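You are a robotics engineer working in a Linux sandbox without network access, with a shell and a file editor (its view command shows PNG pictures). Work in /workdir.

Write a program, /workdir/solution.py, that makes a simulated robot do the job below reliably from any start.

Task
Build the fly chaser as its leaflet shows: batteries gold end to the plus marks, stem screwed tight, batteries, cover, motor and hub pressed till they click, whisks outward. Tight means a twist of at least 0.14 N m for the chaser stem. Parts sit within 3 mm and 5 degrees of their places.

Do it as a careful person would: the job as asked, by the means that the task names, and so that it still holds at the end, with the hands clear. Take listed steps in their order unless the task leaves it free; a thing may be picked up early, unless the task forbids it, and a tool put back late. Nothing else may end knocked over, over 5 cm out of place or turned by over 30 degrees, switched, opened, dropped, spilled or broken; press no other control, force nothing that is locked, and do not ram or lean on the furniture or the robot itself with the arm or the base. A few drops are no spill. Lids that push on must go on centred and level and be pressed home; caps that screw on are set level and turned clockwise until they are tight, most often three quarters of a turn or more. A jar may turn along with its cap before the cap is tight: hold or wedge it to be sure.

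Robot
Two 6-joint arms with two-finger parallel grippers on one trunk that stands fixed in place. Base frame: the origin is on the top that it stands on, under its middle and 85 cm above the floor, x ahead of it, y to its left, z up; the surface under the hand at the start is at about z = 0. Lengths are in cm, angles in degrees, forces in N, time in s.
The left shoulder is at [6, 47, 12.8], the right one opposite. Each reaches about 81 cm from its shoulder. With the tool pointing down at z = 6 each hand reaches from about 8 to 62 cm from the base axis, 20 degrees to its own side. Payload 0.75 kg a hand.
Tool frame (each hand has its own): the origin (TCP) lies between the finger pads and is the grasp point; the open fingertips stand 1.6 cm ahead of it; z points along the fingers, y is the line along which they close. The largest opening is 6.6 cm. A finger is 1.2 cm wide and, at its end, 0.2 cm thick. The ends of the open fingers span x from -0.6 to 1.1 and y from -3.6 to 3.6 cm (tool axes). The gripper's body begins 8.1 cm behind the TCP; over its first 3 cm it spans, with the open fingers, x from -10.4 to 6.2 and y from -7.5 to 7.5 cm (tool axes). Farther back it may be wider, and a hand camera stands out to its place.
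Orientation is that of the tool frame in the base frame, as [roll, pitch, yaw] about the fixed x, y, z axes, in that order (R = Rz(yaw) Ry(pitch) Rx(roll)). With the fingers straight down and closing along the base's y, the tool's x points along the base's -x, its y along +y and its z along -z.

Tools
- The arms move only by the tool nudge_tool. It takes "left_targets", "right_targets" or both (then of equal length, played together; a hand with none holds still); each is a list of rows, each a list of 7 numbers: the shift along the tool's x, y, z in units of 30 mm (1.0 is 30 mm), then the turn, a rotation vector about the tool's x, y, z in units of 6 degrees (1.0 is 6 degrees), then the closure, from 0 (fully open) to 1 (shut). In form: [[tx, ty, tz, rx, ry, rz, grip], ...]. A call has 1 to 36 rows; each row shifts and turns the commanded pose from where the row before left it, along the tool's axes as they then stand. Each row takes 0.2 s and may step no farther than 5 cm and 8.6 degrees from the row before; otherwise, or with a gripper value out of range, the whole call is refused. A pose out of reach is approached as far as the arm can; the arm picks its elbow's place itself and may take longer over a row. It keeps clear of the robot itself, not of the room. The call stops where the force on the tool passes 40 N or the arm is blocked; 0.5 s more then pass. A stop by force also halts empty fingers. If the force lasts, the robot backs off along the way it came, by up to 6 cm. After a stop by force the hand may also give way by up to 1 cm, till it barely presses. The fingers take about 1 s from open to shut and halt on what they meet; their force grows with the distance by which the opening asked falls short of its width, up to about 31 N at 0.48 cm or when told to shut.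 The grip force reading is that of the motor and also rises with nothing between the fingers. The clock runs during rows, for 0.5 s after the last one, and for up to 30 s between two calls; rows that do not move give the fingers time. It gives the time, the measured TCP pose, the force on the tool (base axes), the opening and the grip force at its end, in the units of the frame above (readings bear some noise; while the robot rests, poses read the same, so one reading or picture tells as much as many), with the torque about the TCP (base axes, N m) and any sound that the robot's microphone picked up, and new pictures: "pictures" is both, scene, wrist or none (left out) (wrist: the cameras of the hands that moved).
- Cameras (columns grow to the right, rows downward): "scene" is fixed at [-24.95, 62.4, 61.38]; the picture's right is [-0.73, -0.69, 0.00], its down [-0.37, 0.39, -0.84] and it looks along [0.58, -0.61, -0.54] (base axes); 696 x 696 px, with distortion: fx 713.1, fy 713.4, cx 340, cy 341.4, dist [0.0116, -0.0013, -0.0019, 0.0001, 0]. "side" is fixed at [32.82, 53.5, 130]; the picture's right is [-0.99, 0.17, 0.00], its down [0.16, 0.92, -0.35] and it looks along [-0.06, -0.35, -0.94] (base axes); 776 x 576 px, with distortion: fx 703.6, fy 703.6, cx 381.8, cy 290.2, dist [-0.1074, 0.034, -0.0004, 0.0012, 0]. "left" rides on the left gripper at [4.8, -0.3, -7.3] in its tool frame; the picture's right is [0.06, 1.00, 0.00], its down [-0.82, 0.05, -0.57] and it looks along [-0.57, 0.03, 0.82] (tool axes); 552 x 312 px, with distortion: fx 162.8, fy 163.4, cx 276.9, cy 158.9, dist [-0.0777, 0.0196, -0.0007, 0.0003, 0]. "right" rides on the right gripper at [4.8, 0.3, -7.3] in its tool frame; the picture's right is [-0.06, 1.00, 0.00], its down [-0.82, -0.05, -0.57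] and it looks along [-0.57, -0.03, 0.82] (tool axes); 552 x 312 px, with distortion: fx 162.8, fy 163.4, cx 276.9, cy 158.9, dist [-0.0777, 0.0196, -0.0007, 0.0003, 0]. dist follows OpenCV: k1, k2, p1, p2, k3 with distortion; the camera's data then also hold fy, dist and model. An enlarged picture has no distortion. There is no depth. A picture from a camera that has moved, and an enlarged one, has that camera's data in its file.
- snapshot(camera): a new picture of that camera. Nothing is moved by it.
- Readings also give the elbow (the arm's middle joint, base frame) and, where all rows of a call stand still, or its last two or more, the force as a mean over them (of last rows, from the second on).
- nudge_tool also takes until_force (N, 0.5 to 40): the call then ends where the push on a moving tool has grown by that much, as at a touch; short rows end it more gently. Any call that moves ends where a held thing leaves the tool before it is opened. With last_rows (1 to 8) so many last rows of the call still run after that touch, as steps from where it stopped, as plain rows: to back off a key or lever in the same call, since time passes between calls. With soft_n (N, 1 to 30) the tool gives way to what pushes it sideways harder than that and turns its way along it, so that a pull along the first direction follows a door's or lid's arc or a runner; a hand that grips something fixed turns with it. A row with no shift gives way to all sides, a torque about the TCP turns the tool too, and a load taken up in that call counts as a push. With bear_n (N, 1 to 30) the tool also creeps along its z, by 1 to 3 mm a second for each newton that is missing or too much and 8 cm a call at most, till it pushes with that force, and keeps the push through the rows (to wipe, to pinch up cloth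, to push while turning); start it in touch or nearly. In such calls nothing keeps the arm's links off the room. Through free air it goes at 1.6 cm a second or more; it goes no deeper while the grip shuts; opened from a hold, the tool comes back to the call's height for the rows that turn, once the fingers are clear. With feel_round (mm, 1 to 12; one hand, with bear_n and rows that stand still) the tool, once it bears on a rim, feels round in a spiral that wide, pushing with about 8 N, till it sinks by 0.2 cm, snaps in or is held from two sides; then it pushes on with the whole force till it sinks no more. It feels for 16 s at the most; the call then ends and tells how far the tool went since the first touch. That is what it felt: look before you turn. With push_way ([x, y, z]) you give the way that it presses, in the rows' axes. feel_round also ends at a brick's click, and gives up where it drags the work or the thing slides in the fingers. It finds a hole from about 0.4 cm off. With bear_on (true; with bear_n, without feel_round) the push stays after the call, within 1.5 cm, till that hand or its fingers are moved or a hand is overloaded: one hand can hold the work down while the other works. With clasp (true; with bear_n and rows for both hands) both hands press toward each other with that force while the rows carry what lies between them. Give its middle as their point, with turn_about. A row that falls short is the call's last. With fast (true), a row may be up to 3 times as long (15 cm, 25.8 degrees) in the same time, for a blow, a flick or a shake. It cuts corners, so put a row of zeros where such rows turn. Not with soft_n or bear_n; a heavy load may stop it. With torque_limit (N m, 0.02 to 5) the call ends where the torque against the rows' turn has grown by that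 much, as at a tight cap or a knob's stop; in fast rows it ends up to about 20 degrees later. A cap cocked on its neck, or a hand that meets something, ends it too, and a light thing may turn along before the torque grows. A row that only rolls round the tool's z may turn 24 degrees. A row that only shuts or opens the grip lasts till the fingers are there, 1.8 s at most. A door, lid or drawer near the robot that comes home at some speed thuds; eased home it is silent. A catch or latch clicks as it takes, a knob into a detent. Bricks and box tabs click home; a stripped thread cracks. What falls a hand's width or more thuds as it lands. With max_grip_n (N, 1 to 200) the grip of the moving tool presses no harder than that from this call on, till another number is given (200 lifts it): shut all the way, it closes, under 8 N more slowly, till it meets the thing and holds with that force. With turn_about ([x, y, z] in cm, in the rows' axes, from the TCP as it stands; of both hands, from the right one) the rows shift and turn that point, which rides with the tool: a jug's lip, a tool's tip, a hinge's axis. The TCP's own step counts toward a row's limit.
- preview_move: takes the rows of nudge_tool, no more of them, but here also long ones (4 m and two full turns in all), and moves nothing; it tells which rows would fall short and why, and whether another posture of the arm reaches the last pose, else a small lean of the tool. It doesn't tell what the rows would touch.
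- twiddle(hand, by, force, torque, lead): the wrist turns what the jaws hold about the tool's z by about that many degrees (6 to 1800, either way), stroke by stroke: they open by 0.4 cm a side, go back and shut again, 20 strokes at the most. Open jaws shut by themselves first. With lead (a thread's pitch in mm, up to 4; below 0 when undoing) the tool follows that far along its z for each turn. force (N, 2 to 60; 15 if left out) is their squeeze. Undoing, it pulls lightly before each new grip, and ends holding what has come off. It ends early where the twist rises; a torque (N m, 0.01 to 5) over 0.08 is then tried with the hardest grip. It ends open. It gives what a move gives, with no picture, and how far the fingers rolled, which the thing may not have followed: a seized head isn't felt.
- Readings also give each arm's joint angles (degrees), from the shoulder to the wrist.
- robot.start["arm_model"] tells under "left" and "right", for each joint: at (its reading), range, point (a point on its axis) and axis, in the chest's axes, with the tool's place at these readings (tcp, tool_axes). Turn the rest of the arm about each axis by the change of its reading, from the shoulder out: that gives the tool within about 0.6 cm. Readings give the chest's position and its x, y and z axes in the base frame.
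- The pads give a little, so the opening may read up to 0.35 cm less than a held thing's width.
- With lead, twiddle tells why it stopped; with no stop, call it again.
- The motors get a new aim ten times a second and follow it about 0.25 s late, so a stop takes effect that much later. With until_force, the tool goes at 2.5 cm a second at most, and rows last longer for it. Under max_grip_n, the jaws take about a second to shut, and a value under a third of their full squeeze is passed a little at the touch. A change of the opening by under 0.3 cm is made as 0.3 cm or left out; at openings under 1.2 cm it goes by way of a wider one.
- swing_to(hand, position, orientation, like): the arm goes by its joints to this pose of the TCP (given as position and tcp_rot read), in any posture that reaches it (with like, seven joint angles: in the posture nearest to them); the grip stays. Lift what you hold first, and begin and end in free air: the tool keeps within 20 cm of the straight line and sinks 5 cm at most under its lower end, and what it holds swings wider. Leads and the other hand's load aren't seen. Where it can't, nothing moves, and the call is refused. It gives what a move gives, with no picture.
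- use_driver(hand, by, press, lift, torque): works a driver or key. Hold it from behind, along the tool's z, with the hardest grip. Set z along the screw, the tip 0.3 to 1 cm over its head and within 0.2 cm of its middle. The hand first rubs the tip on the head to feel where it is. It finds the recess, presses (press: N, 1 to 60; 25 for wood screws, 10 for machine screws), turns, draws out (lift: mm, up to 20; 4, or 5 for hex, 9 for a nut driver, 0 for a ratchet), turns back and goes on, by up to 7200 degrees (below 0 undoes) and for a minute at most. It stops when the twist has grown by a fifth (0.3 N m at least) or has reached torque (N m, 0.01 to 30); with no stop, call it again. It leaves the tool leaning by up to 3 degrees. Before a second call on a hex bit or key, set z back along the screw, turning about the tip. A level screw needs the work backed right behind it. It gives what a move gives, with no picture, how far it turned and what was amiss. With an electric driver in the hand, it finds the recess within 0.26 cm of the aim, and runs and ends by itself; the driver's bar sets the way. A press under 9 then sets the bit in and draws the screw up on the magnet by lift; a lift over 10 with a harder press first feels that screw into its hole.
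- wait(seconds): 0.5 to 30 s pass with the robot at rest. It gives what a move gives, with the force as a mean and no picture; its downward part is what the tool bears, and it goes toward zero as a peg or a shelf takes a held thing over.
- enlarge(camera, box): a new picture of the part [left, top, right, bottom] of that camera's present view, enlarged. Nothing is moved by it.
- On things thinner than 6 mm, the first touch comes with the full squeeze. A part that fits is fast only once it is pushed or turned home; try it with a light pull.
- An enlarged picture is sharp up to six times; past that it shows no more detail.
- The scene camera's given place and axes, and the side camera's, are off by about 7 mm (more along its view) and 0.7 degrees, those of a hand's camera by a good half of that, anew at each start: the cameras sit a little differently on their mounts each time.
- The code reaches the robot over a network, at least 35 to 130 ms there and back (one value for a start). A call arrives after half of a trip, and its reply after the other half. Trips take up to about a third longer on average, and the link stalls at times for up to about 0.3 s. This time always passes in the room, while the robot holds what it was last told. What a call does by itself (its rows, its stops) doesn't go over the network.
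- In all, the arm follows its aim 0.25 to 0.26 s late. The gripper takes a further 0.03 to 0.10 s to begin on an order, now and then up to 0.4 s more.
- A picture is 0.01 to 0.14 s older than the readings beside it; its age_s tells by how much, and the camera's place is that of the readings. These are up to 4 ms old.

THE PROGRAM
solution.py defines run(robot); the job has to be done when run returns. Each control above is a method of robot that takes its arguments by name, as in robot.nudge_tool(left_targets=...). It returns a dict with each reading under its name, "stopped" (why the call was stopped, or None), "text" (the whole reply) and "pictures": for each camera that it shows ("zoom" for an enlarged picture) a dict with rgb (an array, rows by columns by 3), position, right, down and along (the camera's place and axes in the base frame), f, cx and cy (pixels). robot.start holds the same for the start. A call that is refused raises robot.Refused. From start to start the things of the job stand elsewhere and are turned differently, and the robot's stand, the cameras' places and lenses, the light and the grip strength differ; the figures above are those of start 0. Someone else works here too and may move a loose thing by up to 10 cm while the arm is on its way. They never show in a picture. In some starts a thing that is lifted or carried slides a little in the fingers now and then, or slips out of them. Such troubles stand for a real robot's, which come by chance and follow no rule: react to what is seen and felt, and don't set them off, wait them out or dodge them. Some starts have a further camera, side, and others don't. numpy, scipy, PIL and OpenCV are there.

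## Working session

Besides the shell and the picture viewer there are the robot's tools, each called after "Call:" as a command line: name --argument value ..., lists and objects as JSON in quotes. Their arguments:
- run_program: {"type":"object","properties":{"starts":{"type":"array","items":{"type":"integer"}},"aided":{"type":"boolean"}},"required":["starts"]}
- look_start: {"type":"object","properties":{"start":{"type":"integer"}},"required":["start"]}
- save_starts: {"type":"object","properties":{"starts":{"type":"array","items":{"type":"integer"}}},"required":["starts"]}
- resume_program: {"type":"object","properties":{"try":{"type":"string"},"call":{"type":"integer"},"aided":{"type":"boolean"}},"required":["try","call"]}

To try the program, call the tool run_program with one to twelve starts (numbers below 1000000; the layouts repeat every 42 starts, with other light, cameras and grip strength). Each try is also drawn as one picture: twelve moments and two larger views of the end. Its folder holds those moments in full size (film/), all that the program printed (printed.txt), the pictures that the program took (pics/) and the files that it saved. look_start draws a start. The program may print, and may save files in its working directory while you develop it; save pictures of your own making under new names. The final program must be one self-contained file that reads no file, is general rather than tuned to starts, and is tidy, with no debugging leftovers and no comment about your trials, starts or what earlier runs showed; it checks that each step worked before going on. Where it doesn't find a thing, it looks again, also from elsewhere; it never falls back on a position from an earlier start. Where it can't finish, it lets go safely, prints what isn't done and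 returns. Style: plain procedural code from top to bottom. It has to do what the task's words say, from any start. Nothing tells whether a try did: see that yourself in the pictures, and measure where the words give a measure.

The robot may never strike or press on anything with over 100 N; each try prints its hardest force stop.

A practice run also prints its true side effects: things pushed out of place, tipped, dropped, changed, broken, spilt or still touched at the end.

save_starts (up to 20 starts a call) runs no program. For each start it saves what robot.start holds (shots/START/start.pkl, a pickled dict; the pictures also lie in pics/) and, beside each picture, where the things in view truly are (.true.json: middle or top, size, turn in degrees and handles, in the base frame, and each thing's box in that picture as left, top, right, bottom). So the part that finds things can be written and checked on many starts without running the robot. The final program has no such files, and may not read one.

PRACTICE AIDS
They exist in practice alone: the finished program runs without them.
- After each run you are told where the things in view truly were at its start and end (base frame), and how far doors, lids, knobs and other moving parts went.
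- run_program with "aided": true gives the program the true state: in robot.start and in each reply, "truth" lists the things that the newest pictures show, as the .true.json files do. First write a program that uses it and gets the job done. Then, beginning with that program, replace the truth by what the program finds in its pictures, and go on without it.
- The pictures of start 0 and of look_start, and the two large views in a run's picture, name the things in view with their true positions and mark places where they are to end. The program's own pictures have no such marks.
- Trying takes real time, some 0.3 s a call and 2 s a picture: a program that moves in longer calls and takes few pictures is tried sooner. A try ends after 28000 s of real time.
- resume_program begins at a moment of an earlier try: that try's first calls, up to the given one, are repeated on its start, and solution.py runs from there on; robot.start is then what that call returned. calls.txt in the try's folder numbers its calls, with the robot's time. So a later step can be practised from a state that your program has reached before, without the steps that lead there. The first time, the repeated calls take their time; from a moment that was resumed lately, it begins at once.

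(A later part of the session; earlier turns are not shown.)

```bash
cd /workdir; cat src/c_fit.py src/f_look.py
```

```text
# ---------------------------------------------------------------------------
# Fitting the shapes to the edges in pictures
# ---------------------------------------------------------------------------

def project(view, points):
    """Pixels and depths of world points in a view."""
    c = apply(inv(view['T']), points)
    depth = c[..., 2]
    return c[..., :2] / np.maximum(depth, 0.3)[..., None] * view['f'] + view['c'], depth


def rays(view, pixels):
    """World directions through pixels, scaled to a depth of 1."""
    d = (np.asarray(pixels, float) - view['c']) / view['f']
    return np.concatenate([d, np.ones_like(d[..., :1])], -1) @ view['T'][:3, :3].T


def in_picture(view, pixels, margin=0):
    height, width = view['rgb'].shape[:2]
    return ((pixels > margin) & (pixels < [width - 1 - margin, height - 1 - margin])).all(-1)


def likeness(rgb, paint):
    """How well colours suit a paint, from 0 to 1."""
    r, g, b = np.moveaxis(rgb.astype(np.float32), -1, 0)
    top = np.maximum(np.maximum(r, g), b)
    scale = top + 12
    vivid = (top - np.minimum(np.minimum(r, g), b)) / scale
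    if paint == TEAL:
        return ramp((np.minimum(g, b) - r) / scale, 0.08, 0.24) * ramp(abs(g - b) / scale, 0.36, 0.22) * ramp(top, 18, 40)
    if paint == RED:
        return ramp((r - g - 1.5 * np.maximum(g - b, 0)) / scale, 0.12, 0.34) * ramp((b - g) / scale, 0.17, 0.08)
    if paint == PINK:
        return ramp((r - g) / scale, 0.1, 0.26) * ramp((b - g) / scale, 0.02, 0.11) * ramp(top, 25, 55)
    if paint == BLUE:
        return ramp((b - np.maximum(r, g)) / scale, 0.1, 0.3)
    if paint == GOLD:
        return ramp((g - b) / scale, 0.2, 0.42) * ramp((r - g) / scale, -0.05, 0.05) * ramp(top, 25, 60)
    if paint == BLACK:
        return ramp(top, 125, 65) * ramp(vivid * scale, 55, 25)
    if paint == WHITE:
        return ramp(top, 45, 120) * ramp(vivid, 0.42, 0.22)
    if paint == WOOD:
        return ramp((r - b) / scale, 0.1, 0.24) * ramp((g - b) / scale, 0.04, 0.12) * ramp((r - g) / scale, 0.0, 0.07)
    if paint == GREEN:
        return ramp((g - np.maximum(r, b)) / scale, 0.1, 0.25)
    if paint == HOLE:
        return ramp(top, 190, 110)
    return np.full(top.shape, 0.6, np.float32)


def cast(shape, T, origin, directions):
    """Where rays first meet a shape: their depths and the solids that they meet."""
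    origin = apply(inv(T), origin)
    directions = (directions @ T[:3, :3]).astype(np.float32)
    depth = np.full(len(directions), np.inf)
    solid = np.full(len(directions), -1)
    facing = np.zeros((len(directions), 3))
    to_balls = shape['balls'][:, :3] - origin
    along = unit(directions) @ to_balls.T
    near = norm(to_balls) ** 2 - along ** 2 < shape['balls'][:, 3] ** 2
    for k in np.flatnonzero(near.any(0)):
        rows, planes = np.flatnonzero(near[:, k]), shape['planes'][k]
        slope = directions[rows] @ planes[:, :3].T + np.float32(1e-9)
        t = (-planes[:, 3] - planes[:, :3] @ origin).astype(np.float32) / slope
        enter = np.where(slope < 0, t, -np.inf)
        face = enter.argmax(1)
        enter = enter[np.arange(len(rows)), face]
        hit = (enter < np.where(slope > 0, t, np.inf).min(1)) & (enter > 0) & (enter < depth[rows])
        depth[rows[hit]], solid[rows[hit]], facing[rows[hit]] = enter[hit], k, planes[face[hit], :3]
    return depth, solid, facing @ T[:3, :3].T


def cast_all(bodies, origin, directions):
    """Depth, paint and surface normal of what rays meet first among the bodies."""
    depth = np.full(len(directions), np.inf)
    paint = np.full(len(directions), NOTHING)
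    facing = np.zeros((len(directions), 3))
    for body in bodies:
        d, solid, n = cast(body['shape'], body['T'], origin, directions)
        hit = d < depth
        depth[hit], paint[hit], facing[hit] = d[hit], body['shape']['paint'][solid[hit]], n[hit]
    return depth, paint, facing


def outline(view, body, bodies, count):
    """Points on a body's visible edges, with the paints on both sides of them."""
    shape, T, eye = body['shape'], body['T'], view['T'][:3, 3]
    ends = shape['points'][shape['edges']]
    front = np.einsum('ijk,ik->ij', shape['sides'], apply(inv(T), eye) - ends[:, 0]) > 0
    edge = np.flatnonzero((front[:, 0] != front[:, 1]) | (front.all(1) & shape['sharp']))
    px, depth = project(view, apply(T, ends[edge]))
    size = np.array(view['rgb'].shape[1::-1])
    length = norm(np.diff(np.clip(px, 0, size), axis=1)[:, 0]).clip(0, 1e4) * (depth.min(1) > 1)
    full = norm(px[:, 1] - px[:, 0]).clip(0, 4000) * (length > 0)
    spacing = max(length.sum() / count, 2.5)
    marks = np.arange(spacing / 2, full.sum(), spacing)
    which = np.searchsorted(np.cumsum(full), marks)
    part = (np.cumsum(full)[which] - marks) / full[which]
    edge, across = edge[which], unit(px[which, 1] - px[which, 0]) @ [[0, 1], [-1, 0]]
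    local = ends[edge, 0] + part[:, None] * (ends[edge, 1] - ends[edge, 0])
    px, depth = project(view, apply(T, local))
    keep = in_picture(view, px, 4)
    edge, part, across, local, px, depth = (a[keep] for a in (edge, part, across, local, px, depth))
    looks = rays(view, np.concatenate([px, px - 2 * across, px + 2 * across]))
    d, paint, facing = (np.split(a, 3) for a in cast_all(bodies, eye, looks))
    same = paint[1] == paint[2]
    with np.errstate(invalid='ignore'):
        crease = (np.sum(facing[1] * facing[2], 1) < 0.6) | (abs(d[1] - d[2]) > 0.8)
    keep = (d[0] > depth - 0.04) & (~same | (crease & (paint[1] != NOTHING) & (paint[1] != BLACK)))
    keep &= (paint[1] != HIDDEN) & (paint[2] != HIDDEN)
    return dict(edge=edge[keep], part=part[keep], local=local[keep], px=px[keep], across=across[keep],
                paints=np.column_stack(paint[1:])[keep], spacing=spacing)


def edge_scores(view, line, reach):
    """Adds to an outline where, and how clearly, fitting edges lie across it."""
    steps = np.arange(-reach - 4, reach + 5)
    grid = line['px'][:, None] + steps[None, :, None] * line['across'][:, None]
    along = (line['across'] @ [[0, 1], [-1, 0]])[:, None]
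    colour = sum(cv2.remap(view['rgb'], (grid + k * along).astype(np.float32), None, cv2.INTER_LINEAR,
                           borderMode=cv2.BORDER_REPLICATE) for k in (-1, 0, 1)) / 3
    change = norm(colour[:, 2:] - colour[:, :-2])
    before, here, after = change[:, 2:-4], change[:, 3:-3], change[:, 4:-2]
    sides = (colour[:, 1:-7] + colour[:, 2:-6]) / 2, (colour[:, 6:-2] + colour[:, 7:-1]) / 2
    score = (here > before) * (here >= after) * here ** 2 / (here ** 2 + (6 + 0.05 * norm(colour[:, 4:-4])) ** 2)
    for k in (0, 1):
        own, other = line['paints'][:, k], line['paints'][:, 1 - k]
        for paint in np.unique(own[own != NOTHING]):
            rows = own == paint
            score[rows] *= 0.03 + 0.97 * likeness(sides[k][rows], paint)
            rows &= other != paint
            score[rows] *= 1 - (0.85 if paint in PLAIN else 0.3) * likeness(sides[1 - k][rows], paint)
    score[line['paints'][:, 0] == line['paints'][:, 1]] *= 0.5
    line['score'] = score
    line['offset'] = steps[4:-4] + np.clip(0.5 * (after - before) / (2 * here - before - after + 1e-6), -0.5, 0.5)


def pull(view, body, line, blur):
    """How far each outline point is from the picture's edge, and how sure that is."""
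    world = apply(body['T'], line['local'])
    px, depth = project(view, world)
    off = line['offset'] - np.sum((px - line['px']) * line['across'], 1)[:, None]
    weight = line['score'] * np.exp(-0.5 * (off / blur) ** 2)
    weight *= weight / (weight.max(1, keepdims=True) + 1e-9)
    total = weight.sum(1)
    slope = np.column_stack([line['across'] * view['f'], -np.sum(line['across'] * (px - view['c']), 1)])
    slope = slope / np.maximum(depth, 1)[:, None] @ view['T'][:3, :3].T
    return (weight * off).sum(1) / (total + 1e-9), total / (total + 0.25), slope, world


def spread(shift_cm, turn_deg, R=np.eye(3)):
    """The information matrix of a pose that is known to so many cm and degrees along the axes of R."""
    both = np.kron(np.eye(2), R)
    return both @ np.diag(np.r_[np.ones(3) * shift_cm, np.ones(3) * turn_deg] ** -2.0) @ both.T


def fit(views, bodies, reach=12, rigs=(), count=260):
    """Moves the bodies that have an 'info', and the rigs that carry the views, till edges and shapes agree.

    Bodies with 'used' take part, the others only hide things.  Each used body gets a 'match' from 0 to 1."""
    used = [b for b in bodies if b.get('used', 'info' in b)]
    free = [b for b in bodies if 'info' in b] + list(rigs)
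    slot = {id(node): slice(6 * k, 6 * k + 6) for k, node in enumerate(free)}
    priors = [node.get('prior', node['T']) for node in free]
    mounts = [inv(v['rig']['T']) @ v['T'] if id(v.get('rig')) in slot else None for v in views]
    lines, H = [], np.zeros((6 * len(free),) * 2)
    for width in [w for w in (reach, reach // 2) if w > 7] + [6, 4]:
        lines = [(v, b, outline(v, b, bodies + v.get('hiders', []), count)) for v in views for b in used]
        lines = [entry for entry in lines if len(entry[2]['px']) > 3]
        for view, body, line in lines:
            edge_scores(view, line, width)
        for blur in np.geomspace(width / 2, max(width / 6, 0.9), 5 if free else 0):
            H, push = np.zeros((6 * len(free),) * 2), np.zeros(6 * len(free))
            for view, body, line in lines:
                error, weight, slope, world = pull(view, body, line, blur)
                J = np.zeros((len(error), len(push)))
                for node, sign in ((body, 1), (view.get('rig'), -1)):
                    if id(node) in slot:
                        J[:, slot[id(node)]] = sign * np.c_[slope, np.radians(np.cross(world - node['T'][:3, 3], slope))]
                weight = weight / (0.6 * blur) ** 2 / np.sqrt(max(weight.sum() / 12, 1))
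                H += J.T @ (J * weight[:, None])
                push += J.T @ (error * weight)
            for node, prior in zip(free, priors):
                H[slot[id(node)], slot[id(node)]] += node['info']
                push[slot[id(node)]] += node['info'] @ gap(node['T'], prior)
            step = np.linalg.solve(H, push)
            for node in free:
                node['T'] = moved(node['T'], step[slot[id(node)]])
            for view, mount in zip(views, mounts):
                if mount is not None:
                    view['T'] = view['rig']['T'] @ mount
    for body in used:
        sure = [pull(v, b, line, 1.2)[1] for v, b, line in lines if b is body]
        body['seen'] = sum(map(len, sure))
        body['proof'] = sum((pull(v, b, line, 1.2)[1] - 0.33).sum() * line['spacing'] for v, b, line in lines if b is body)
        body['match'] = np.mean(np.concatenate(sure)) / 0.8 if sure else 0.0
    for node in free:
        node['cov'] = np.linalg.inv(H)[slot[id(node)], slot[id(node)]]
    return lines


def sight_map(view, bodies):
    """Which pixels are not covered by the fingers or by these bodies."""
    height, width = view['rgb'].shape[:2]
    grid = np.mgrid[2:width:5, 2:height:5].T
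    depth = cast_all(bodies + view.get('hiders', []), view['T'][:3, 3], rays(view, grid.reshape(-1, 2)))[0]
    free = cv2.erode(np.isinf(depth).reshape(grid.shape[:2]).astype(np.uint8), np.ones((3, 3)))
    return np.pad(cv2.resize(free, (width - 2, height - 2), interpolation=cv2.INTER_NEAREST), 1)


def nearness_maps(view, radius):
    """For each pixel, whether each paint, and an edge of each of 8 directions, is near."""
    if radius not in view['maps']:
        dx, dy = (cv2.Sobel(view['rgb'], cv2.CV_32F, *d, scale=0.25) for d in ((1, 0), (0, 1)))
        xx, xy, yy = (dx * dx).sum(2), (dx * dy).sum(2), (dy * dy).sum(2)
        power = np.hypot(xx - yy, 2 * xy)
        strength = power / (power + (7 + 0.05 * norm(view['rgb'])) ** 2)
        bins = np.arctan2(2 * xy, xx - yy) * 4 / np.pi
        layers = [likeness(view['rgb'], paint) for paint in range(PAINTS)]
        layers += [strength * (abs((bins - k + 4) % 8 - 4) < 0.8) for k in range(8)]
        disc = cv2.getStructuringElement(cv2.MORPH_ELLIPSE, (2 * radius + 1,) * 2)
        layers = np.array([cv2.blur(cv2.dilate((255 * layer).astype(np.uint8), disc), (radius | 1,) * 2) for layer in layers])
        layers[[NOTHING, HIDDEN, STEEL, HOLE]] = 255
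        view['maps'][radius] = layers
    return view['maps'][radius]


def disc_of(radius, step, plane=(X, Y)):
    grid = np.mgrid[-radius:radius + step / 2:step, -radius:radius + step / 2:step].reshape(2, -1).T
    return grid[norm(grid) <= radius + step / 2] @ np.array(plane)


def search(views, shape, poses, shifts, slack=0.35):
    """Tries a shape at these poses, each with all the shifts.  Returns the best score and shifted pose for each."""
    found = []
    for T in poses:
        body, total, count = dict(shape=shape, T=T), np.zeros(len(shifts)), np.full(len(shifts), 10.0)
        for view in views:
            line = outline(view, body, [body], 60)
            if len(line['px']) < 5:
                continue
            points = apply(inv(view['T']) @ T, line['local']).astype(np.float32)
            maps = nearness_maps(view, 2 ** int(np.clip(np.log2(slack * view['f'] / np.median(points[:, 2])) + 0.5, 0, 4)))
            x, y, z = points.T[:, :, None] + (shifts @ view['T'][:3, :3]).T[:, None].astype(np.float32)
            _, height, width = maps.shape
            zoom = np.float32(view['f']) / np.maximum(z, 1)
            cell = (y * zoom + np.float32(view['c'][1] + 0.5)).clip(0, height - 1).astype(np.int32) * width
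            cell += (x * zoom + np.float32(view['c'][0] + 0.5)).clip(0, width - 1).astype(np.int32)
            bins = PAINTS + np.rint(np.arctan2(*line['across'].T[::-1]) * 8 / np.pi).astype(int) % 8
            edge, left, right = (maps.take(cell + (layer * height * width)[:, None]) for layer in (bins, *line['paints'].T))
            shown = view['open'].take(cell)
            total += ((edge * shown).astype(np.float32) * left * right).sum(0) / 255 ** 3
            count += 0.25 * len(cell) + 0.75 * shown.sum(0)
        best = np.argmax(total / count)
        found.append((total[best] / count[best], shift(shifts[best]) @ T))
    return found


# ---------------------------------------------------------------------------
# Taking pictures with the hands' cameras
# ---------------------------------------------------------------------------

def hand_shape(hand):
    """The fingers and the body of a gripper, as they hide things from the other hand's camera."""
    solids = finger_solids(opening(hand), HIDDEN) + [(HIDDEN, box(2.8, 7.6, (-11, -7.8))), (HIDDEN, lathe([(3.5, -11), (3.5, -22)], n=8))]
    return dict(shape=make_shape(solids), T=tool(hand))


def picture(hand, middle=None, half_width=None):
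    """An enlarged picture about a pixel of the hand's camera, or its whole view."""
    if state['stirred']:
        call('wait', seconds=0.5)
    size = np.array(state['robot'].start['pictures'][hand]['rgb'].shape[1::-1])
    half = size / 2 if half_width is None else np.clip(half_width, size[0] / 12, size[0] / 2) * size / size[0]
    middle = np.clip(size / 2 if middle is None else middle, half, size - half)
    frame = np.r_[middle - half, middle + half].round().astype(int).tolist()
    shot = state['robot'].enlarge(camera=hand, box=frame)['pictures']['zoom']
    view = dict(hand=hand, joints=read_joints(hand), f=shot['f'], c=np.array([shot['cx'], shot['cy']]),
                rgb=cv2.GaussianBlur(shot['rgb'].astype(np.float32), (0, 0), 0.7), maps={},
                hiders=[dict(shape=make_shape(finger_solids(opening(hand), HIDDEN))), hand_shape(OTHER[hand])])
    return dict(place_view(view), open=sight_map(view, []))


def place_view(view):
    """Puts a view where the calibration says that it was taken from."""
    arm = state[view['hand']]
    T = tool_at(view['hand'], view['joints'] + arm['offsets'])
    view['T'], view['hiders'][0]['T'] = T @ arm['mount'], T
    return view


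def lens(hand, T):
    shot = state['robot'].start['pictures'][hand]
    return dict(T=T @ state[hand]['mount'], f=shot['f'], c=np.array([shot['cx'], shot['cy']]), rgb=shot['rgb'])


def close_up(hand, points, slack):
    """A picture that is filled by these points and some cm about them."""
    camera = lens(hand, tool(hand))
    px, depth = project(camera, points)
    low, high = px.min(0), px.max(0)
    half = (high - low) / 2 + slack * camera['f'] / max(depth.mean(), 3)
    return picture(hand, (low + high) / 2, max(half[0], half[1] * camera['rgb'].shape[1] / camera['rgb'].shape[0]))


def corners_of(body):
    return apply(body['T'], body['shape']['points'])


def viewpoints(hand, point, distances, steepness, count=900):
    """Postures from which the camera sees a point past the fingers, and the directions that it looks in."""
    random, mount = state['random'], state[hand]['mount']
    dip, bearing = np.radians(random.uniform(*steepness, count)), random.uniform(0, 2 * np.pi, count)
    looks = np.column_stack([np.cos(dip) * np.cos(bearing), np.cos(dip) * np.sin(bearing), -np.sin(dip)])
    ahead = unit(np.column_stack([random.uniform(-0.35, 0.35, count), random.uniform(-0.52, -0.36, count), np.ones(count)]))
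    ahead = ahead @ mount[:3, :3].T
    R = frames(random.normal(size=(count, 3)), looks) @ np.swapaxes(frames(X, ahead), 1, 2)
    T = np.zeros((count, 4, 4)) + np.eye(4)
    T[:, :3, :3], T[:, :3, 3] = R, point - random.uniform(*distances, count)[:, None] * looks - R @ mount[:3, 3]
    postures = joints_for(hand, T, posture(hand))
    keep = np.flatnonzero((joint_room(postures) > 6) & (abs(postures[:, 3]) < 110) & (postures[:, 2] < 140))
    keep = keep[room_at(hand, postures[keep], obstacles(hand)) > 3.2]
    return postures[keep], looks[keep]


def effort(hand, postures):
    return norm((postures - posture(hand)) * [1, 1, 1, 0.6, 0.6, 0.4])


def share_in_sight(hand, joints, points, bodies):
    """The share of the points that the hand's camera would see from a posture."""
    T, other = tool_at(hand, joints), arm_body(OTHER[hand])['balls'][FINGERS + 14:]
    camera = lens(hand, T)
    eye, fingers = camera['T'][:3, 3], dict(shape=make_shape(finger_solids(opening(hand), HIDDEN)), T=T)
    passing = cdist(np.linspace(eye, points.mean(0), 12), other[:, :3]) - other[:, 3]
    clear = (cast_all(bodies + [fingers, hand_shape(OTHER[hand])], eye, points - eye)[0] > 0.97) & in_picture(camera, project(camera, points)[0], 6)
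    return clear.mean() * (passing.min() > 0.5)


def look_at(hand, points, bodies, earlier=(), distances=(14, 22), steepness=(45, 85), slack=2.0, across=None, most_hidden=0.35):
    """Takes a close-up of points from where these bodies do not hide them, and from another side than in earlier views."""
    middle = points.mean(0)
    for farther in (0, 8, 16):
        postures, looks = viewpoints(hand, middle, np.add(distances, farther), steepness)
        cost = effort(hand, postures)
        for view in earlier:
            cost += 6 * np.maximum(45 - angle(looks, middle - view['T'][:3, 3]), 0)
        if across is not None:
            cost += 150 * abs(looks @ across)
        best = np.argsort(cost)[:20]
        hidden = np.array([1 - share_in_sight(hand, joints, points, bodies) for joints in postures[best]])
        if len(best) and hidden.min() < most_hidden:
            travel(hand, postures[best[np.argmin(cost[best] + 400 * hidden)]])
            return close_up(hand, points, slack)
    raise Trouble(f'the {hand} camera finds no free view')


# ---------------------------------------------------------------------------
# Calibration: the cameras' seats from the fingers, the joints' offsets from sightings of things that lie still
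# ---------------------------------------------------------------------------

def find_mount(hand):
    view = picture(hand, (277, 159), 125)
    view['rig'] = rig = dict(T=MOUNTS[hand].copy(), info=spread(0.3, 0.4))
    view['T'], view['hiders'] = rig['T'].copy(), []
    fingers = dict(shape=make_shape(finger_solids(FULL_OPENING, BLACK)), T=np.eye(4), used=True)
    for reach in (30, 8):
        fit([view], [fingers], reach, [rig])
    if fingers['match'] < 0.6:
        return False
    state[hand]['mount'] = state[hand]['seat'] = rig['T']
    return True


def sighting(view, body, doubt):
    """Where the camera was with respect to a body, if the body shows well within so many cm of its place."""
    shown, view = dict(shape=body['shape'], T=body['T'], used=True), dict(view)
    if doubt > 0.6:
        poses = [moved(body['T'], np.r_[0, 0, 0, 0, 0, k * doubt]) for k in (-1, 0, 1)]
        shown['T'] = max(search([view], body['shape'], poses, disc_of(doubt, 0.3)), key=lambda found: found[0])[1]
    view['rig'] = rig = dict(T=view['T'], info=spread(3, 6))
    for reach in (16, 7):
        fit([view], [shown], reach, [rig])
    if shown['match'] < 0.42 or shown['seen'] < 60:
        return []
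    root = np.linalg.cholesky(np.linalg.inv(rig['cov'] + np.linalg.inv(spread(0.04, 0.08)))).T
    return [dict(hand=view['hand'], joints=view['joints'], body=body, camera=inv(shown['T']) @ view['T'], root=root)]


def lever(arm):
    """Turns a small move of a rigid thing about one point into the same move about a point that lies so far from it."""
    return np.block([[np.eye(3), np.radians(np.cross(np.eye(3), arm).T)], [np.zeros((3, 3)), np.eye(3)]])


def solve_offsets(sightings, marks):
    """Finds the offsets, mounts and poses of the marks that explain the sightings best.  Returns each sighting's misfit."""
    doubts = np.r_[[0.7, 0.5, 0.5, 2.5, 2.5, 2.5, 0.015, 0.015, 0.03, 0.3, 0.3, 0.3] * 2, [6] * 6 * len(marks)]
    for softness in (1000, 100, 30, 10, 5, 4, 4, 4):
        x = np.concatenate([np.r_[state[hand]['offsets'], gap(np.eye(4), state[hand]['mount'] @ inv(state[hand]['seat']))]
                            for hand in HANDS] + [np.zeros(6)] * len(marks))
        rows, errors, misfits = [np.diag(1 / doubts)], [x / doubts], []
        for s in sightings:
            arm, J = state[s['hand']], np.zeros((6, len(x)))
            T = tool_at(s['hand'], s['joints'] + arm['offsets'])
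            camera = T @ arm['mount']
            i, j = 12 * HANDS.index(s['hand']), 24 + 6 * [mark is s['body'] for mark in marks].index(True)
            J[:, i:i + 6] = jacobian(s['hand'], s['joints'] + arm['offsets'], arm['mount'][:3, 3])
            J[:, i + 6:i + 12] = lever((camera - T)[:3, 3]) @ np.kron(np.eye(2), T[:3, :3])
            J[:, j:j + 6] = -lever((camera - s['body']['T'])[:3, 3])
            error = s['root'] @ gap(s['body']['T'] @ s['camera'], camera)
            weight = (1 + (norm(error) / softness) ** 2) ** -0.5
            rows, errors, misfits = rows + [weight * s['root'] @ J], errors + [weight * error], misfits + [norm(error)]
        for k, mark in enumerate(marks):
            if mark['name'] == 'board':
                rows.append(np.eye(len(x))[26 + 6 * k:29 + 6 * k] / 0.05)
                errors.append(np.r_[mark['T'][2, 3], rotvec(mark['T'])[:2]] / 0.05)
        step = -np.linalg.lstsq(np.vstack(rows), np.concatenate(errors), rcond=None)[0]
        for hand, part in zip(HANDS, step[:24].reshape(2, 12)):
            state[hand]['offsets'] = state[hand]['offsets'] + part[:6]
            state[hand]['mount'] = moved(np.eye(4), part[6:]) @ state[hand]['mount']
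        for mark, part in zip(marks, step[24:].reshape(-1, 6)):
            mark['T'] = moved(mark['T'], part)
    return np.array(misfits)
```

```bash
cd /workdir; cat src/g_find.py src/h_room.py src/k_job.py src/j_seat.py
```

```text
# ---------------------------------------------------------------------------
# Finding things in the pictures
# ---------------------------------------------------------------------------

UPRIGHT, UPSIDE_DOWN, ON_LEFT, ON_RIGHT, ON_END = (0, 0, 0), (180, 0, 0), (90, 0, 0), (-90, 0, 0), (0, -90, 0)
# For each part: the paint to look for and about how many square cm of it show, the step between the yaws that are
# tried, and the ways that it may lie, each with the span of yaws that look different.  The likely ways come first.
PARTS = dict(
    base=dict(paint=TEAL, area=110, step=10, likely=1, rests=[(UPRIGHT, 360)]),
    battery=dict(paint=BLUE, area=7, step=20, likely=1, rests=[(UPRIGHT, 360), (ON_END, 1), ((0, 90, 0), 1)]),
    cover=dict(paint=WHITE, area=50, step=12, likely=1, rests=[(UPRIGHT, 180), (ON_LEFT, 360), (ON_END, 360), (UPSIDE_DOWN, 180)]),
    stem=dict(paint=None, step=7.5, likely=1, rests=[(UPRIGHT, 1), (ON_LEFT, 360)]),
    motor=dict(paint=TEAL, area=18, step=20, likely=1, rests=[(ON_LEFT, 360), (UPRIGHT, 1)]),
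    hub=dict(paint=RED, area=12, step=15, likely=3, rests=[(UPRIGHT, 180), (ON_LEFT, 360), (UPSIDE_DOWN, 180), (ON_END, 360)]),
    whisk=dict(paint=PINK, area=30, step=8, likely=4, rests=[((0, 5, 0), 360), (ON_LEFT, 360), (ON_RIGHT, 360), (UPSIDE_DOWN, 360)]))
CELL = 0.5
GROUND = np.moveaxis(np.mgrid[7:58:CELL, -42:60:CELL, 1.8:2], 0, -1)[:, :, 0]


def named(name):
    return [body for body in state['things'] if body['name'] == name]


def middle_of(body):
    corners = body['shape']['points']
    return apply(body['T'], (corners.min(0) + corners.max(0)) / 2)


def on_board(points, margin=0.0):
    return np.any([(abs(apply(inv(board['T']), points)[..., :2]) < board['shape']['bounds'][0, 1, :2] - margin).all(-1)
                   for board in named('board')], 0)


def resting(name, rest, yaw, point):
    """The pose of a part that lies at a point."""
    body = make_body(name, turn(yaw * Z) @ turn(rest))
    return shift(*(point - middle_of(body))[:2], BOARD_Z * on_board(point) - corners_of(body)[:, 2].min()) @ body['T']


def at_pixels(image, view, points):
    """What an image of the view's size holds where these points show, and 0 outside."""
    px, depth = project(view, points)
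    inside = in_picture(view, px) & (depth > 1)
    px = np.where(inside[..., None], px, 0).round().astype(int)
    return image[px[..., 1], px[..., 0]] * inside


def solid_things(*left_out):
    return [body for body in things_but(*left_out) if body['name'] not in ('table', 'board', 'zone')]


def unexplained(views, *left_out):
    """Copies of views in which the known things are covered up."""
    return [dict(view, open=sight_map(view, solid_things(*left_out))) for view in views]


def paint_map(views, paint):
    """How much of a paint shows at each place of the table."""
    total, weight = np.zeros(GROUND.shape[:2]), np.full(GROUND.shape[:2], 0.05)
    for view in views:
        sight = at_pixels(view['open'], view, GROUND) * unit(view['T'][:3, 3] - GROUND)[..., 2] ** 3
        total += sight * at_pixels(nearness_maps(view, 4)[paint], view, GROUND) / 255
        weight += sight
    return total / weight


def patches(views, paint, area):
    """The middles of the patches of a paint, first those whose area is nearest to this; white stands out only on the board."""
    mask = (paint_map(views, paint) > 0.35) & ((paint != WHITE) | on_board(GROUND, 1.5))
    count, labels = cv2.connectedComponents(cv2.morphologyEx(mask.astype(np.uint8), cv2.MORPH_CLOSE, np.ones((3, 3))))
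    cells = [GROUND[labels == k] for k in range(1, count)]
    cells = sorted((c for c in cells if len(c) * CELL ** 2 > area / 12), key=lambda c: abs(np.log(len(c) * CELL ** 2 / area)))
    return [(c.min(0) + c.max(0)) / 2 for c in cells[:6]]


def best_views(views, points, count):
    """The views that show these points best, from different sides."""
    toward = np.array([view['T'][:3, 3] for view in views]) - np.mean(points, 0)
    worth = np.array([at_pixels(view['open'], view, points).mean() ** 2 * min(view['f'] / far, 14)
                      for view, far in zip(views, norm(toward))]) * unit(toward)[:, 2]
    chosen = []
    while len(chosen) < count and worth.max() > 0.2:
        chosen.append(views[worth.argmax()])
        worth *= (0.3 + 0.7 * ramp(angle(toward, toward[worth.argmax()]), 0, 30)) * (worth < worth.max())
    return chosen


def guesses(views, name, point, radius, rests):
    """The best scores and poses of a part near a point: for each way of lying, two that point differently."""
    part, found = PARTS[name], []
    near = best_views(views, point + disc_of(radius, radius / 2), 2 if part['paint'] in PLAIN else 4)
    for rest, span in rests:
        poses = [resting(name, rest, yaw, point) for yaw in np.arange(0, span, part['step'])]
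        tried = sorted(search(near, SHAPES[name], poses, disc_of(radius, 0.45)), key=lambda guess: -guess[0])
        found += tried[:1] + [guess for guess in tried if norm(gap(guess[1], tried[0][1])[3:]) > 70][:1]
    return found


def refine(views, body, reach, doubt=(0.8, 10, np.eye(3)), stands_for=None):
    """Fits a body to views, among the other things; returns how well it matches."""
    trial = dict(shape=body['shape'], T=body['T'], info=spread(*doubt))
    others = [other for other in things_but(body, stands_for) if other['name'] not in ('table', 'zone', 'trunk')]
    fit(views, [trial] + [dict(shape=other['shape'], T=other['T']) for other in others], reach, count=160)
    body.update({key: trial[key] for key in ('T', 'match', 'seen', 'proof', 'cov')})
    return body['match'] if body['seen'] > 25 else 0.0


def skin_of(body):
    return apply(body['T'], body['shape']['skin'][:, :3])


def fitted(views, name, found, stands_for=None):
    """The best guesses that match once they are fitted, and lie on the table and not within other things."""
    found = sorted(found, key=lambda guess: -guess[0])[:6]
    bodies = [make_body(name, T) for score, T in found if score > max(0.6 * found[0][0], 0.08)]
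    bodies = [body for body in bodies if refine(best_views(views, skin_of(body), 4), body, 10, stands_for=stands_for) > 0.38]
    return [body for body in bodies if corners_of(body)[:, 2].min() < 3.5
            and clearance(carried(body['T'], body['shape']['skin']), solid_things(stands_for)).min() > -1.2]


def find_near(views, name, point, radius, rests, stands_for=None):
    """The pose of a part near a point that most of the views' edges speak for."""
    bodies = fitted(views, name, guesses(views, name, point, radius, rests), stands_for)
    return max(bodies, key=lambda body: body['proof'] * (1 + 0.1 * body['T'][2, 2]), default=None)


def candidates(views, name, any_way=False):
    """Yields the places on the table where a part may lie, the likeliest first."""
    part, views = PARTS[name], unexplained(views)
    rests, weak = part['rests'][:None if any_way else part['likely']], []
    for point in patches(views, part['paint'], part['area']) if part['paint'] else ():
        body = find_near(views, name, point, 4, rests)
        if body is not None and body['match'] > 0.55:
            yield body
        elif body is not None:
            weak.append(body)
    yield from sorted(weak, key=lambda body: -body['match'])
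    if part['paint'] not in PLAIN:
        found = [guess for point in GROUND[8::18, 8::18].reshape(-1, 3) for guess in guesses(views, name, point, 6.4, rests)]
        yield from sorted(fitted(views, name, found), key=lambda body: -body['match'])


# ---------------------------------------------------------------------------
# Getting to know the table: survey, calibration and the things that stand about
# ---------------------------------------------------------------------------

# Places of the tool for the survey: x, y toward the hand's own side, z, and how far it leans forward.
SURVEY = dict(left=[(18, 33, 25, 0), (33, 36, 27, 15), (25, 28, 31, 50), (35, 15, 26, 15), (18, 10, 25, 0)],
              right=[(18, 20, 25, 0), (33, 22, 27, 15), (25, 8, 31, 50), (35, 3, 26, 15), (18, -1, 25, 0)])


def zone(x, y, z, T=np.eye(4)):
    """A box that the arms keep out of."""
    return dict(name='zone', shape=make_shape([(HIDDEN, box(x, y, z))]), T=T)


def wide_views(hand):
    """Two pictures that cover what the camera sees above the fingers."""
    return [picture(hand, (column, 0), 150) for column in (150, 402)]


def survey():
    views = []
    for hand in HANDS:
        park(OTHER[hand])
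        for x, y, z, tilt in SURVEY[hand]:
            T = pose(rot(-tilt * Y) @ DOWN, (x, y * np.sign(SHOULDER[hand][1]), z))
            postures = joints_for(hand, np.array([shift(-0.5 * up, 0, up) @ T for up in (0, 4, 8, 12)]))
            postures = postures[joint_room(postures) > 3]
            for joints in postures[room_at(hand, postures, obstacles(hand)) > 3][:1]:
                travel(hand, joints)
                views += wide_views(hand)
    return views


def circle_base(base):
    """Close-ups of the base from postures that differ as much as they can."""
    views, weights = [], [2, 2, 2, 1, 1, 0.7]
    for hand in HANDS[::-1]:
        park(OTHER[hand])
        used = [posture(hand)]
        for _ in range(6):
            postures = viewpoints(hand, middle_of(base), (21, 33), (40, 90))[0]
            novelty = cdist(postures * weights, np.array(used) * weights).min(1)
            used.append(postures[np.argmax(np.minimum(novelty, 90) - 0.15 * effort(hand, postures))])
            travel(hand, used[-1])
            views += [close_up(hand, corners_of(base), 3.5), picture(hand)]
    return views[::2], views[1::2]


def find_furniture(views, name, point, radius, yaws):
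    """Looks for a big thing that stands level on the table within a radius of a point."""
    poses = [pose(rot(yaw * Z), (*point[:2], 0)) for yaw in yaws]
    views = best_views(views, apply(poses[0], SHAPES[name]['skin'][:, :3]), 6)
    body = make_body(name, max(search(views, SHAPES[name], poses, disc_of(radius, 0.7), 0.8), key=lambda guess: guess[0])[1])
    return body if refine(views, body, 14, ((2, 2, 0.1), (0.3, 0.3, 4))) > 0.3 else None


def calibrate(views):
    """Finds the joints' offsets, the base and the board.  Returns all the views that were used."""
    bases = [base for view in views for base in islice(candidates([view], 'base'), 1)]
    if not bases:
        raise Trouble('the base is not in sight')
    base = max(bases, key=lambda body: body['proof'])
    close, wide = circle_base(base)
    sightings = [s for view in close for s in sighting(view, base, 6)]
    if min(sum(s['hand'] == hand for s in sightings) for hand in HANDS) < 4:
        raise Trouble('the base did not show in enough pictures')
    solve_offsets(sightings, [base])
    for view in views + close + wide:
        place_view(view)
    wood = cv2.blur(paint_map(views, WOOD), (int(62 / CELL), int(23 / CELL)), borderType=cv2.BORDER_CONSTANT)
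    board = find_furniture(views, 'board', GROUND.reshape(-1, 3)[wood.argmax()], 4, range(-6, 7, 2))
    if board is None:
        raise Trouble('the board is not in sight')
    sightings = [s for view in close for s in sighting(view, base, 0)] + [s for view in wide + views for s in sighting(view, board, 1)]
    misfits = solve_offsets(sightings, [base, board])
    print('cal',len(sightings),misfits.round(0),state['left']['offsets'],state['right']['offsets'])
    if min(sum(s['hand'] == hand and s['body'] is base and m < 8 for s, m in zip(sightings, misfits)) for hand in HANDS) < 4:
        raise Trouble('the sightings of the base do not agree')
    state['things'] += [board, base]
    return [place_view(view) for view in views + wide]


def furnish(views):
    """Adds what stands behind the board, and keeps the arms high beyond its ends and where nothing was made out."""
    board = named('board')[0]['T']
    things = [zone((-13, 3), (43, 90), (0, 11), board), zone((3, 50), (51, 90), (0, 30), board),
              zone((8, 40), (-80, -33), (0, 10), board), zone((17, 40), (-80, -33), (0, 19), board)]
    for name, x, y, radius, yaw, unseen in (('leaflet', 26, -10, 8, 9, ((13, 40), (-35, 14), (0, 27))),
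                                            ('scale', 27, 22, 10, 20, ((13, 45), (10, 35), (0, 21))),
                                            ('printer', 26, 41, 5, 6, ((9, 40), (33, 51), (0, 11)))):
        body = find_furniture(views, name, apply(board, (x, y, 0)), radius, np.linspace(-yaw, yaw, 7))
        things.append(zone(*unseen, board) if body is None else body)
    return things


# ---------------------------------------------------------------------------
# The job
# ---------------------------------------------------------------------------

def take_stock():
    fixed = [make_body('table', np.eye(4)), make_body('trunk', np.eye(4))]
    unknown = [zone((0, 90), 90, (0, 15)), zone((44, 90), 90, (0, 24)), zone((50, 90), 90, (0, 28))]
    state['things'] = fixed + unknown
    for hand in HANDS:
        park(hand)
        find_mount(hand)
    views = calibrate(survey())
    state['things'] += furnish(views)
    for name in ('whisk', 'whisk', 'battery', 'battery', 'motor', 'hub', 'cover', 'stem'):
        state['things'] += islice(candidates(views, name), 1)
    state['things'] = things_but(*unknown)


# ---------------------------------------------------------------------------
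# Setting parts in their places
# ---------------------------------------------------------------------------

# For each part: what it goes on, its seats there, how far over a seat it begins to enter, and the point that enters first.
JOINTS = dict(
    battery=dict(on='base', seats=[shift(HOLDER_X, k * CELL_Y, 3.28) for k in BOTH], entry=1.2, tip=(0, 0, 0)),
    cover=dict(on='base', seats=[shift(HOLDER_X, 0, DECK_Z)], entry=2.01, tip=(0, 0, 0)),
    stem=dict(on='base', seats=[shift(STUD_X, 0, 2.49)], entry=1.36, tip=(0, 0, 0)),
    motor=dict(on='stem', seats=[shift(0, 0, 12)], entry=1.4, tip=(0, 0, 0)),
    hub=dict(on='motor', seats=[shift(0, 0, 4.48)], entry=1.2, tip=(0, 0, 0)),
    whisk=dict(on='hub', seats=[turn(a * Z) @ shift(SOCKET_X, 0, 1.59) for a in (0, 180)], entry=1.21, tip=(0, 0, -1.2)))


def surroundings(*left_out):
    return [dict(shape=body['shape'], T=body['T']) for body in things_but(*left_out) if body['name'] not in ('table', 'zone', 'trunk')]


def place_watcher(hand, points):
    """Puts the other hand's camera where it sees these points from the side; False if there is no such place."""
    own = dict(T=lens(hand, tool(hand))['T'])
    try:
        grip(OTHER[hand], FULL_OPENING)
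        look_at(OTHER[hand], points, [], [own], (13, 24), (8, 45), across=tool(hand)[:3, 0], most_hidden=0.6)
    except Trouble:
        return False
    return True


def compare(hand, target, points, watched, reach, doubt):
    """Measures the held part and what it goes on in the same pictures.  Returns how well the worse of them matches."""
    part, T = state[hand]['held'], tool(hand)
    views, rigs = [close_up(hand, points, 1.0)], []
    if watched:
        view = close_up(OTHER[hand], points, 1.5)
        view['rig'] = dict(T=view['T'], info=spread(0.4, 0.25))
        views, rigs = views + [view], [view['rig']]
    held = dict(shape=part['shape'], T=part['T'], prior=part['T'], info=spread((0.15, 0.05, 0.15), (1, 2.5, 1), T[:3, :3]))
    fixed = dict(shape=target['shape'], T=target['T'], prior=target['T'], info=spread(*doubt))
    for step in (reach, 9):
        lines = fit(views, [held, fixed] + surroundings(part, target), step, rigs)
    print('   cmp', round(held['match'], 2), round(fixed['match'], 2), 'held', gap(inv(T) @ part['T'], inv(T) @ held['T']), 'on', gap(target['T'], fixed['T']))
    dump(views, lines)
    part.update(T=held['T'], in_hand=inv(tool(hand)) @ held['T'])
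    target['T'] = fixed['T']
    return min(held['match'], fixed['match'])
```

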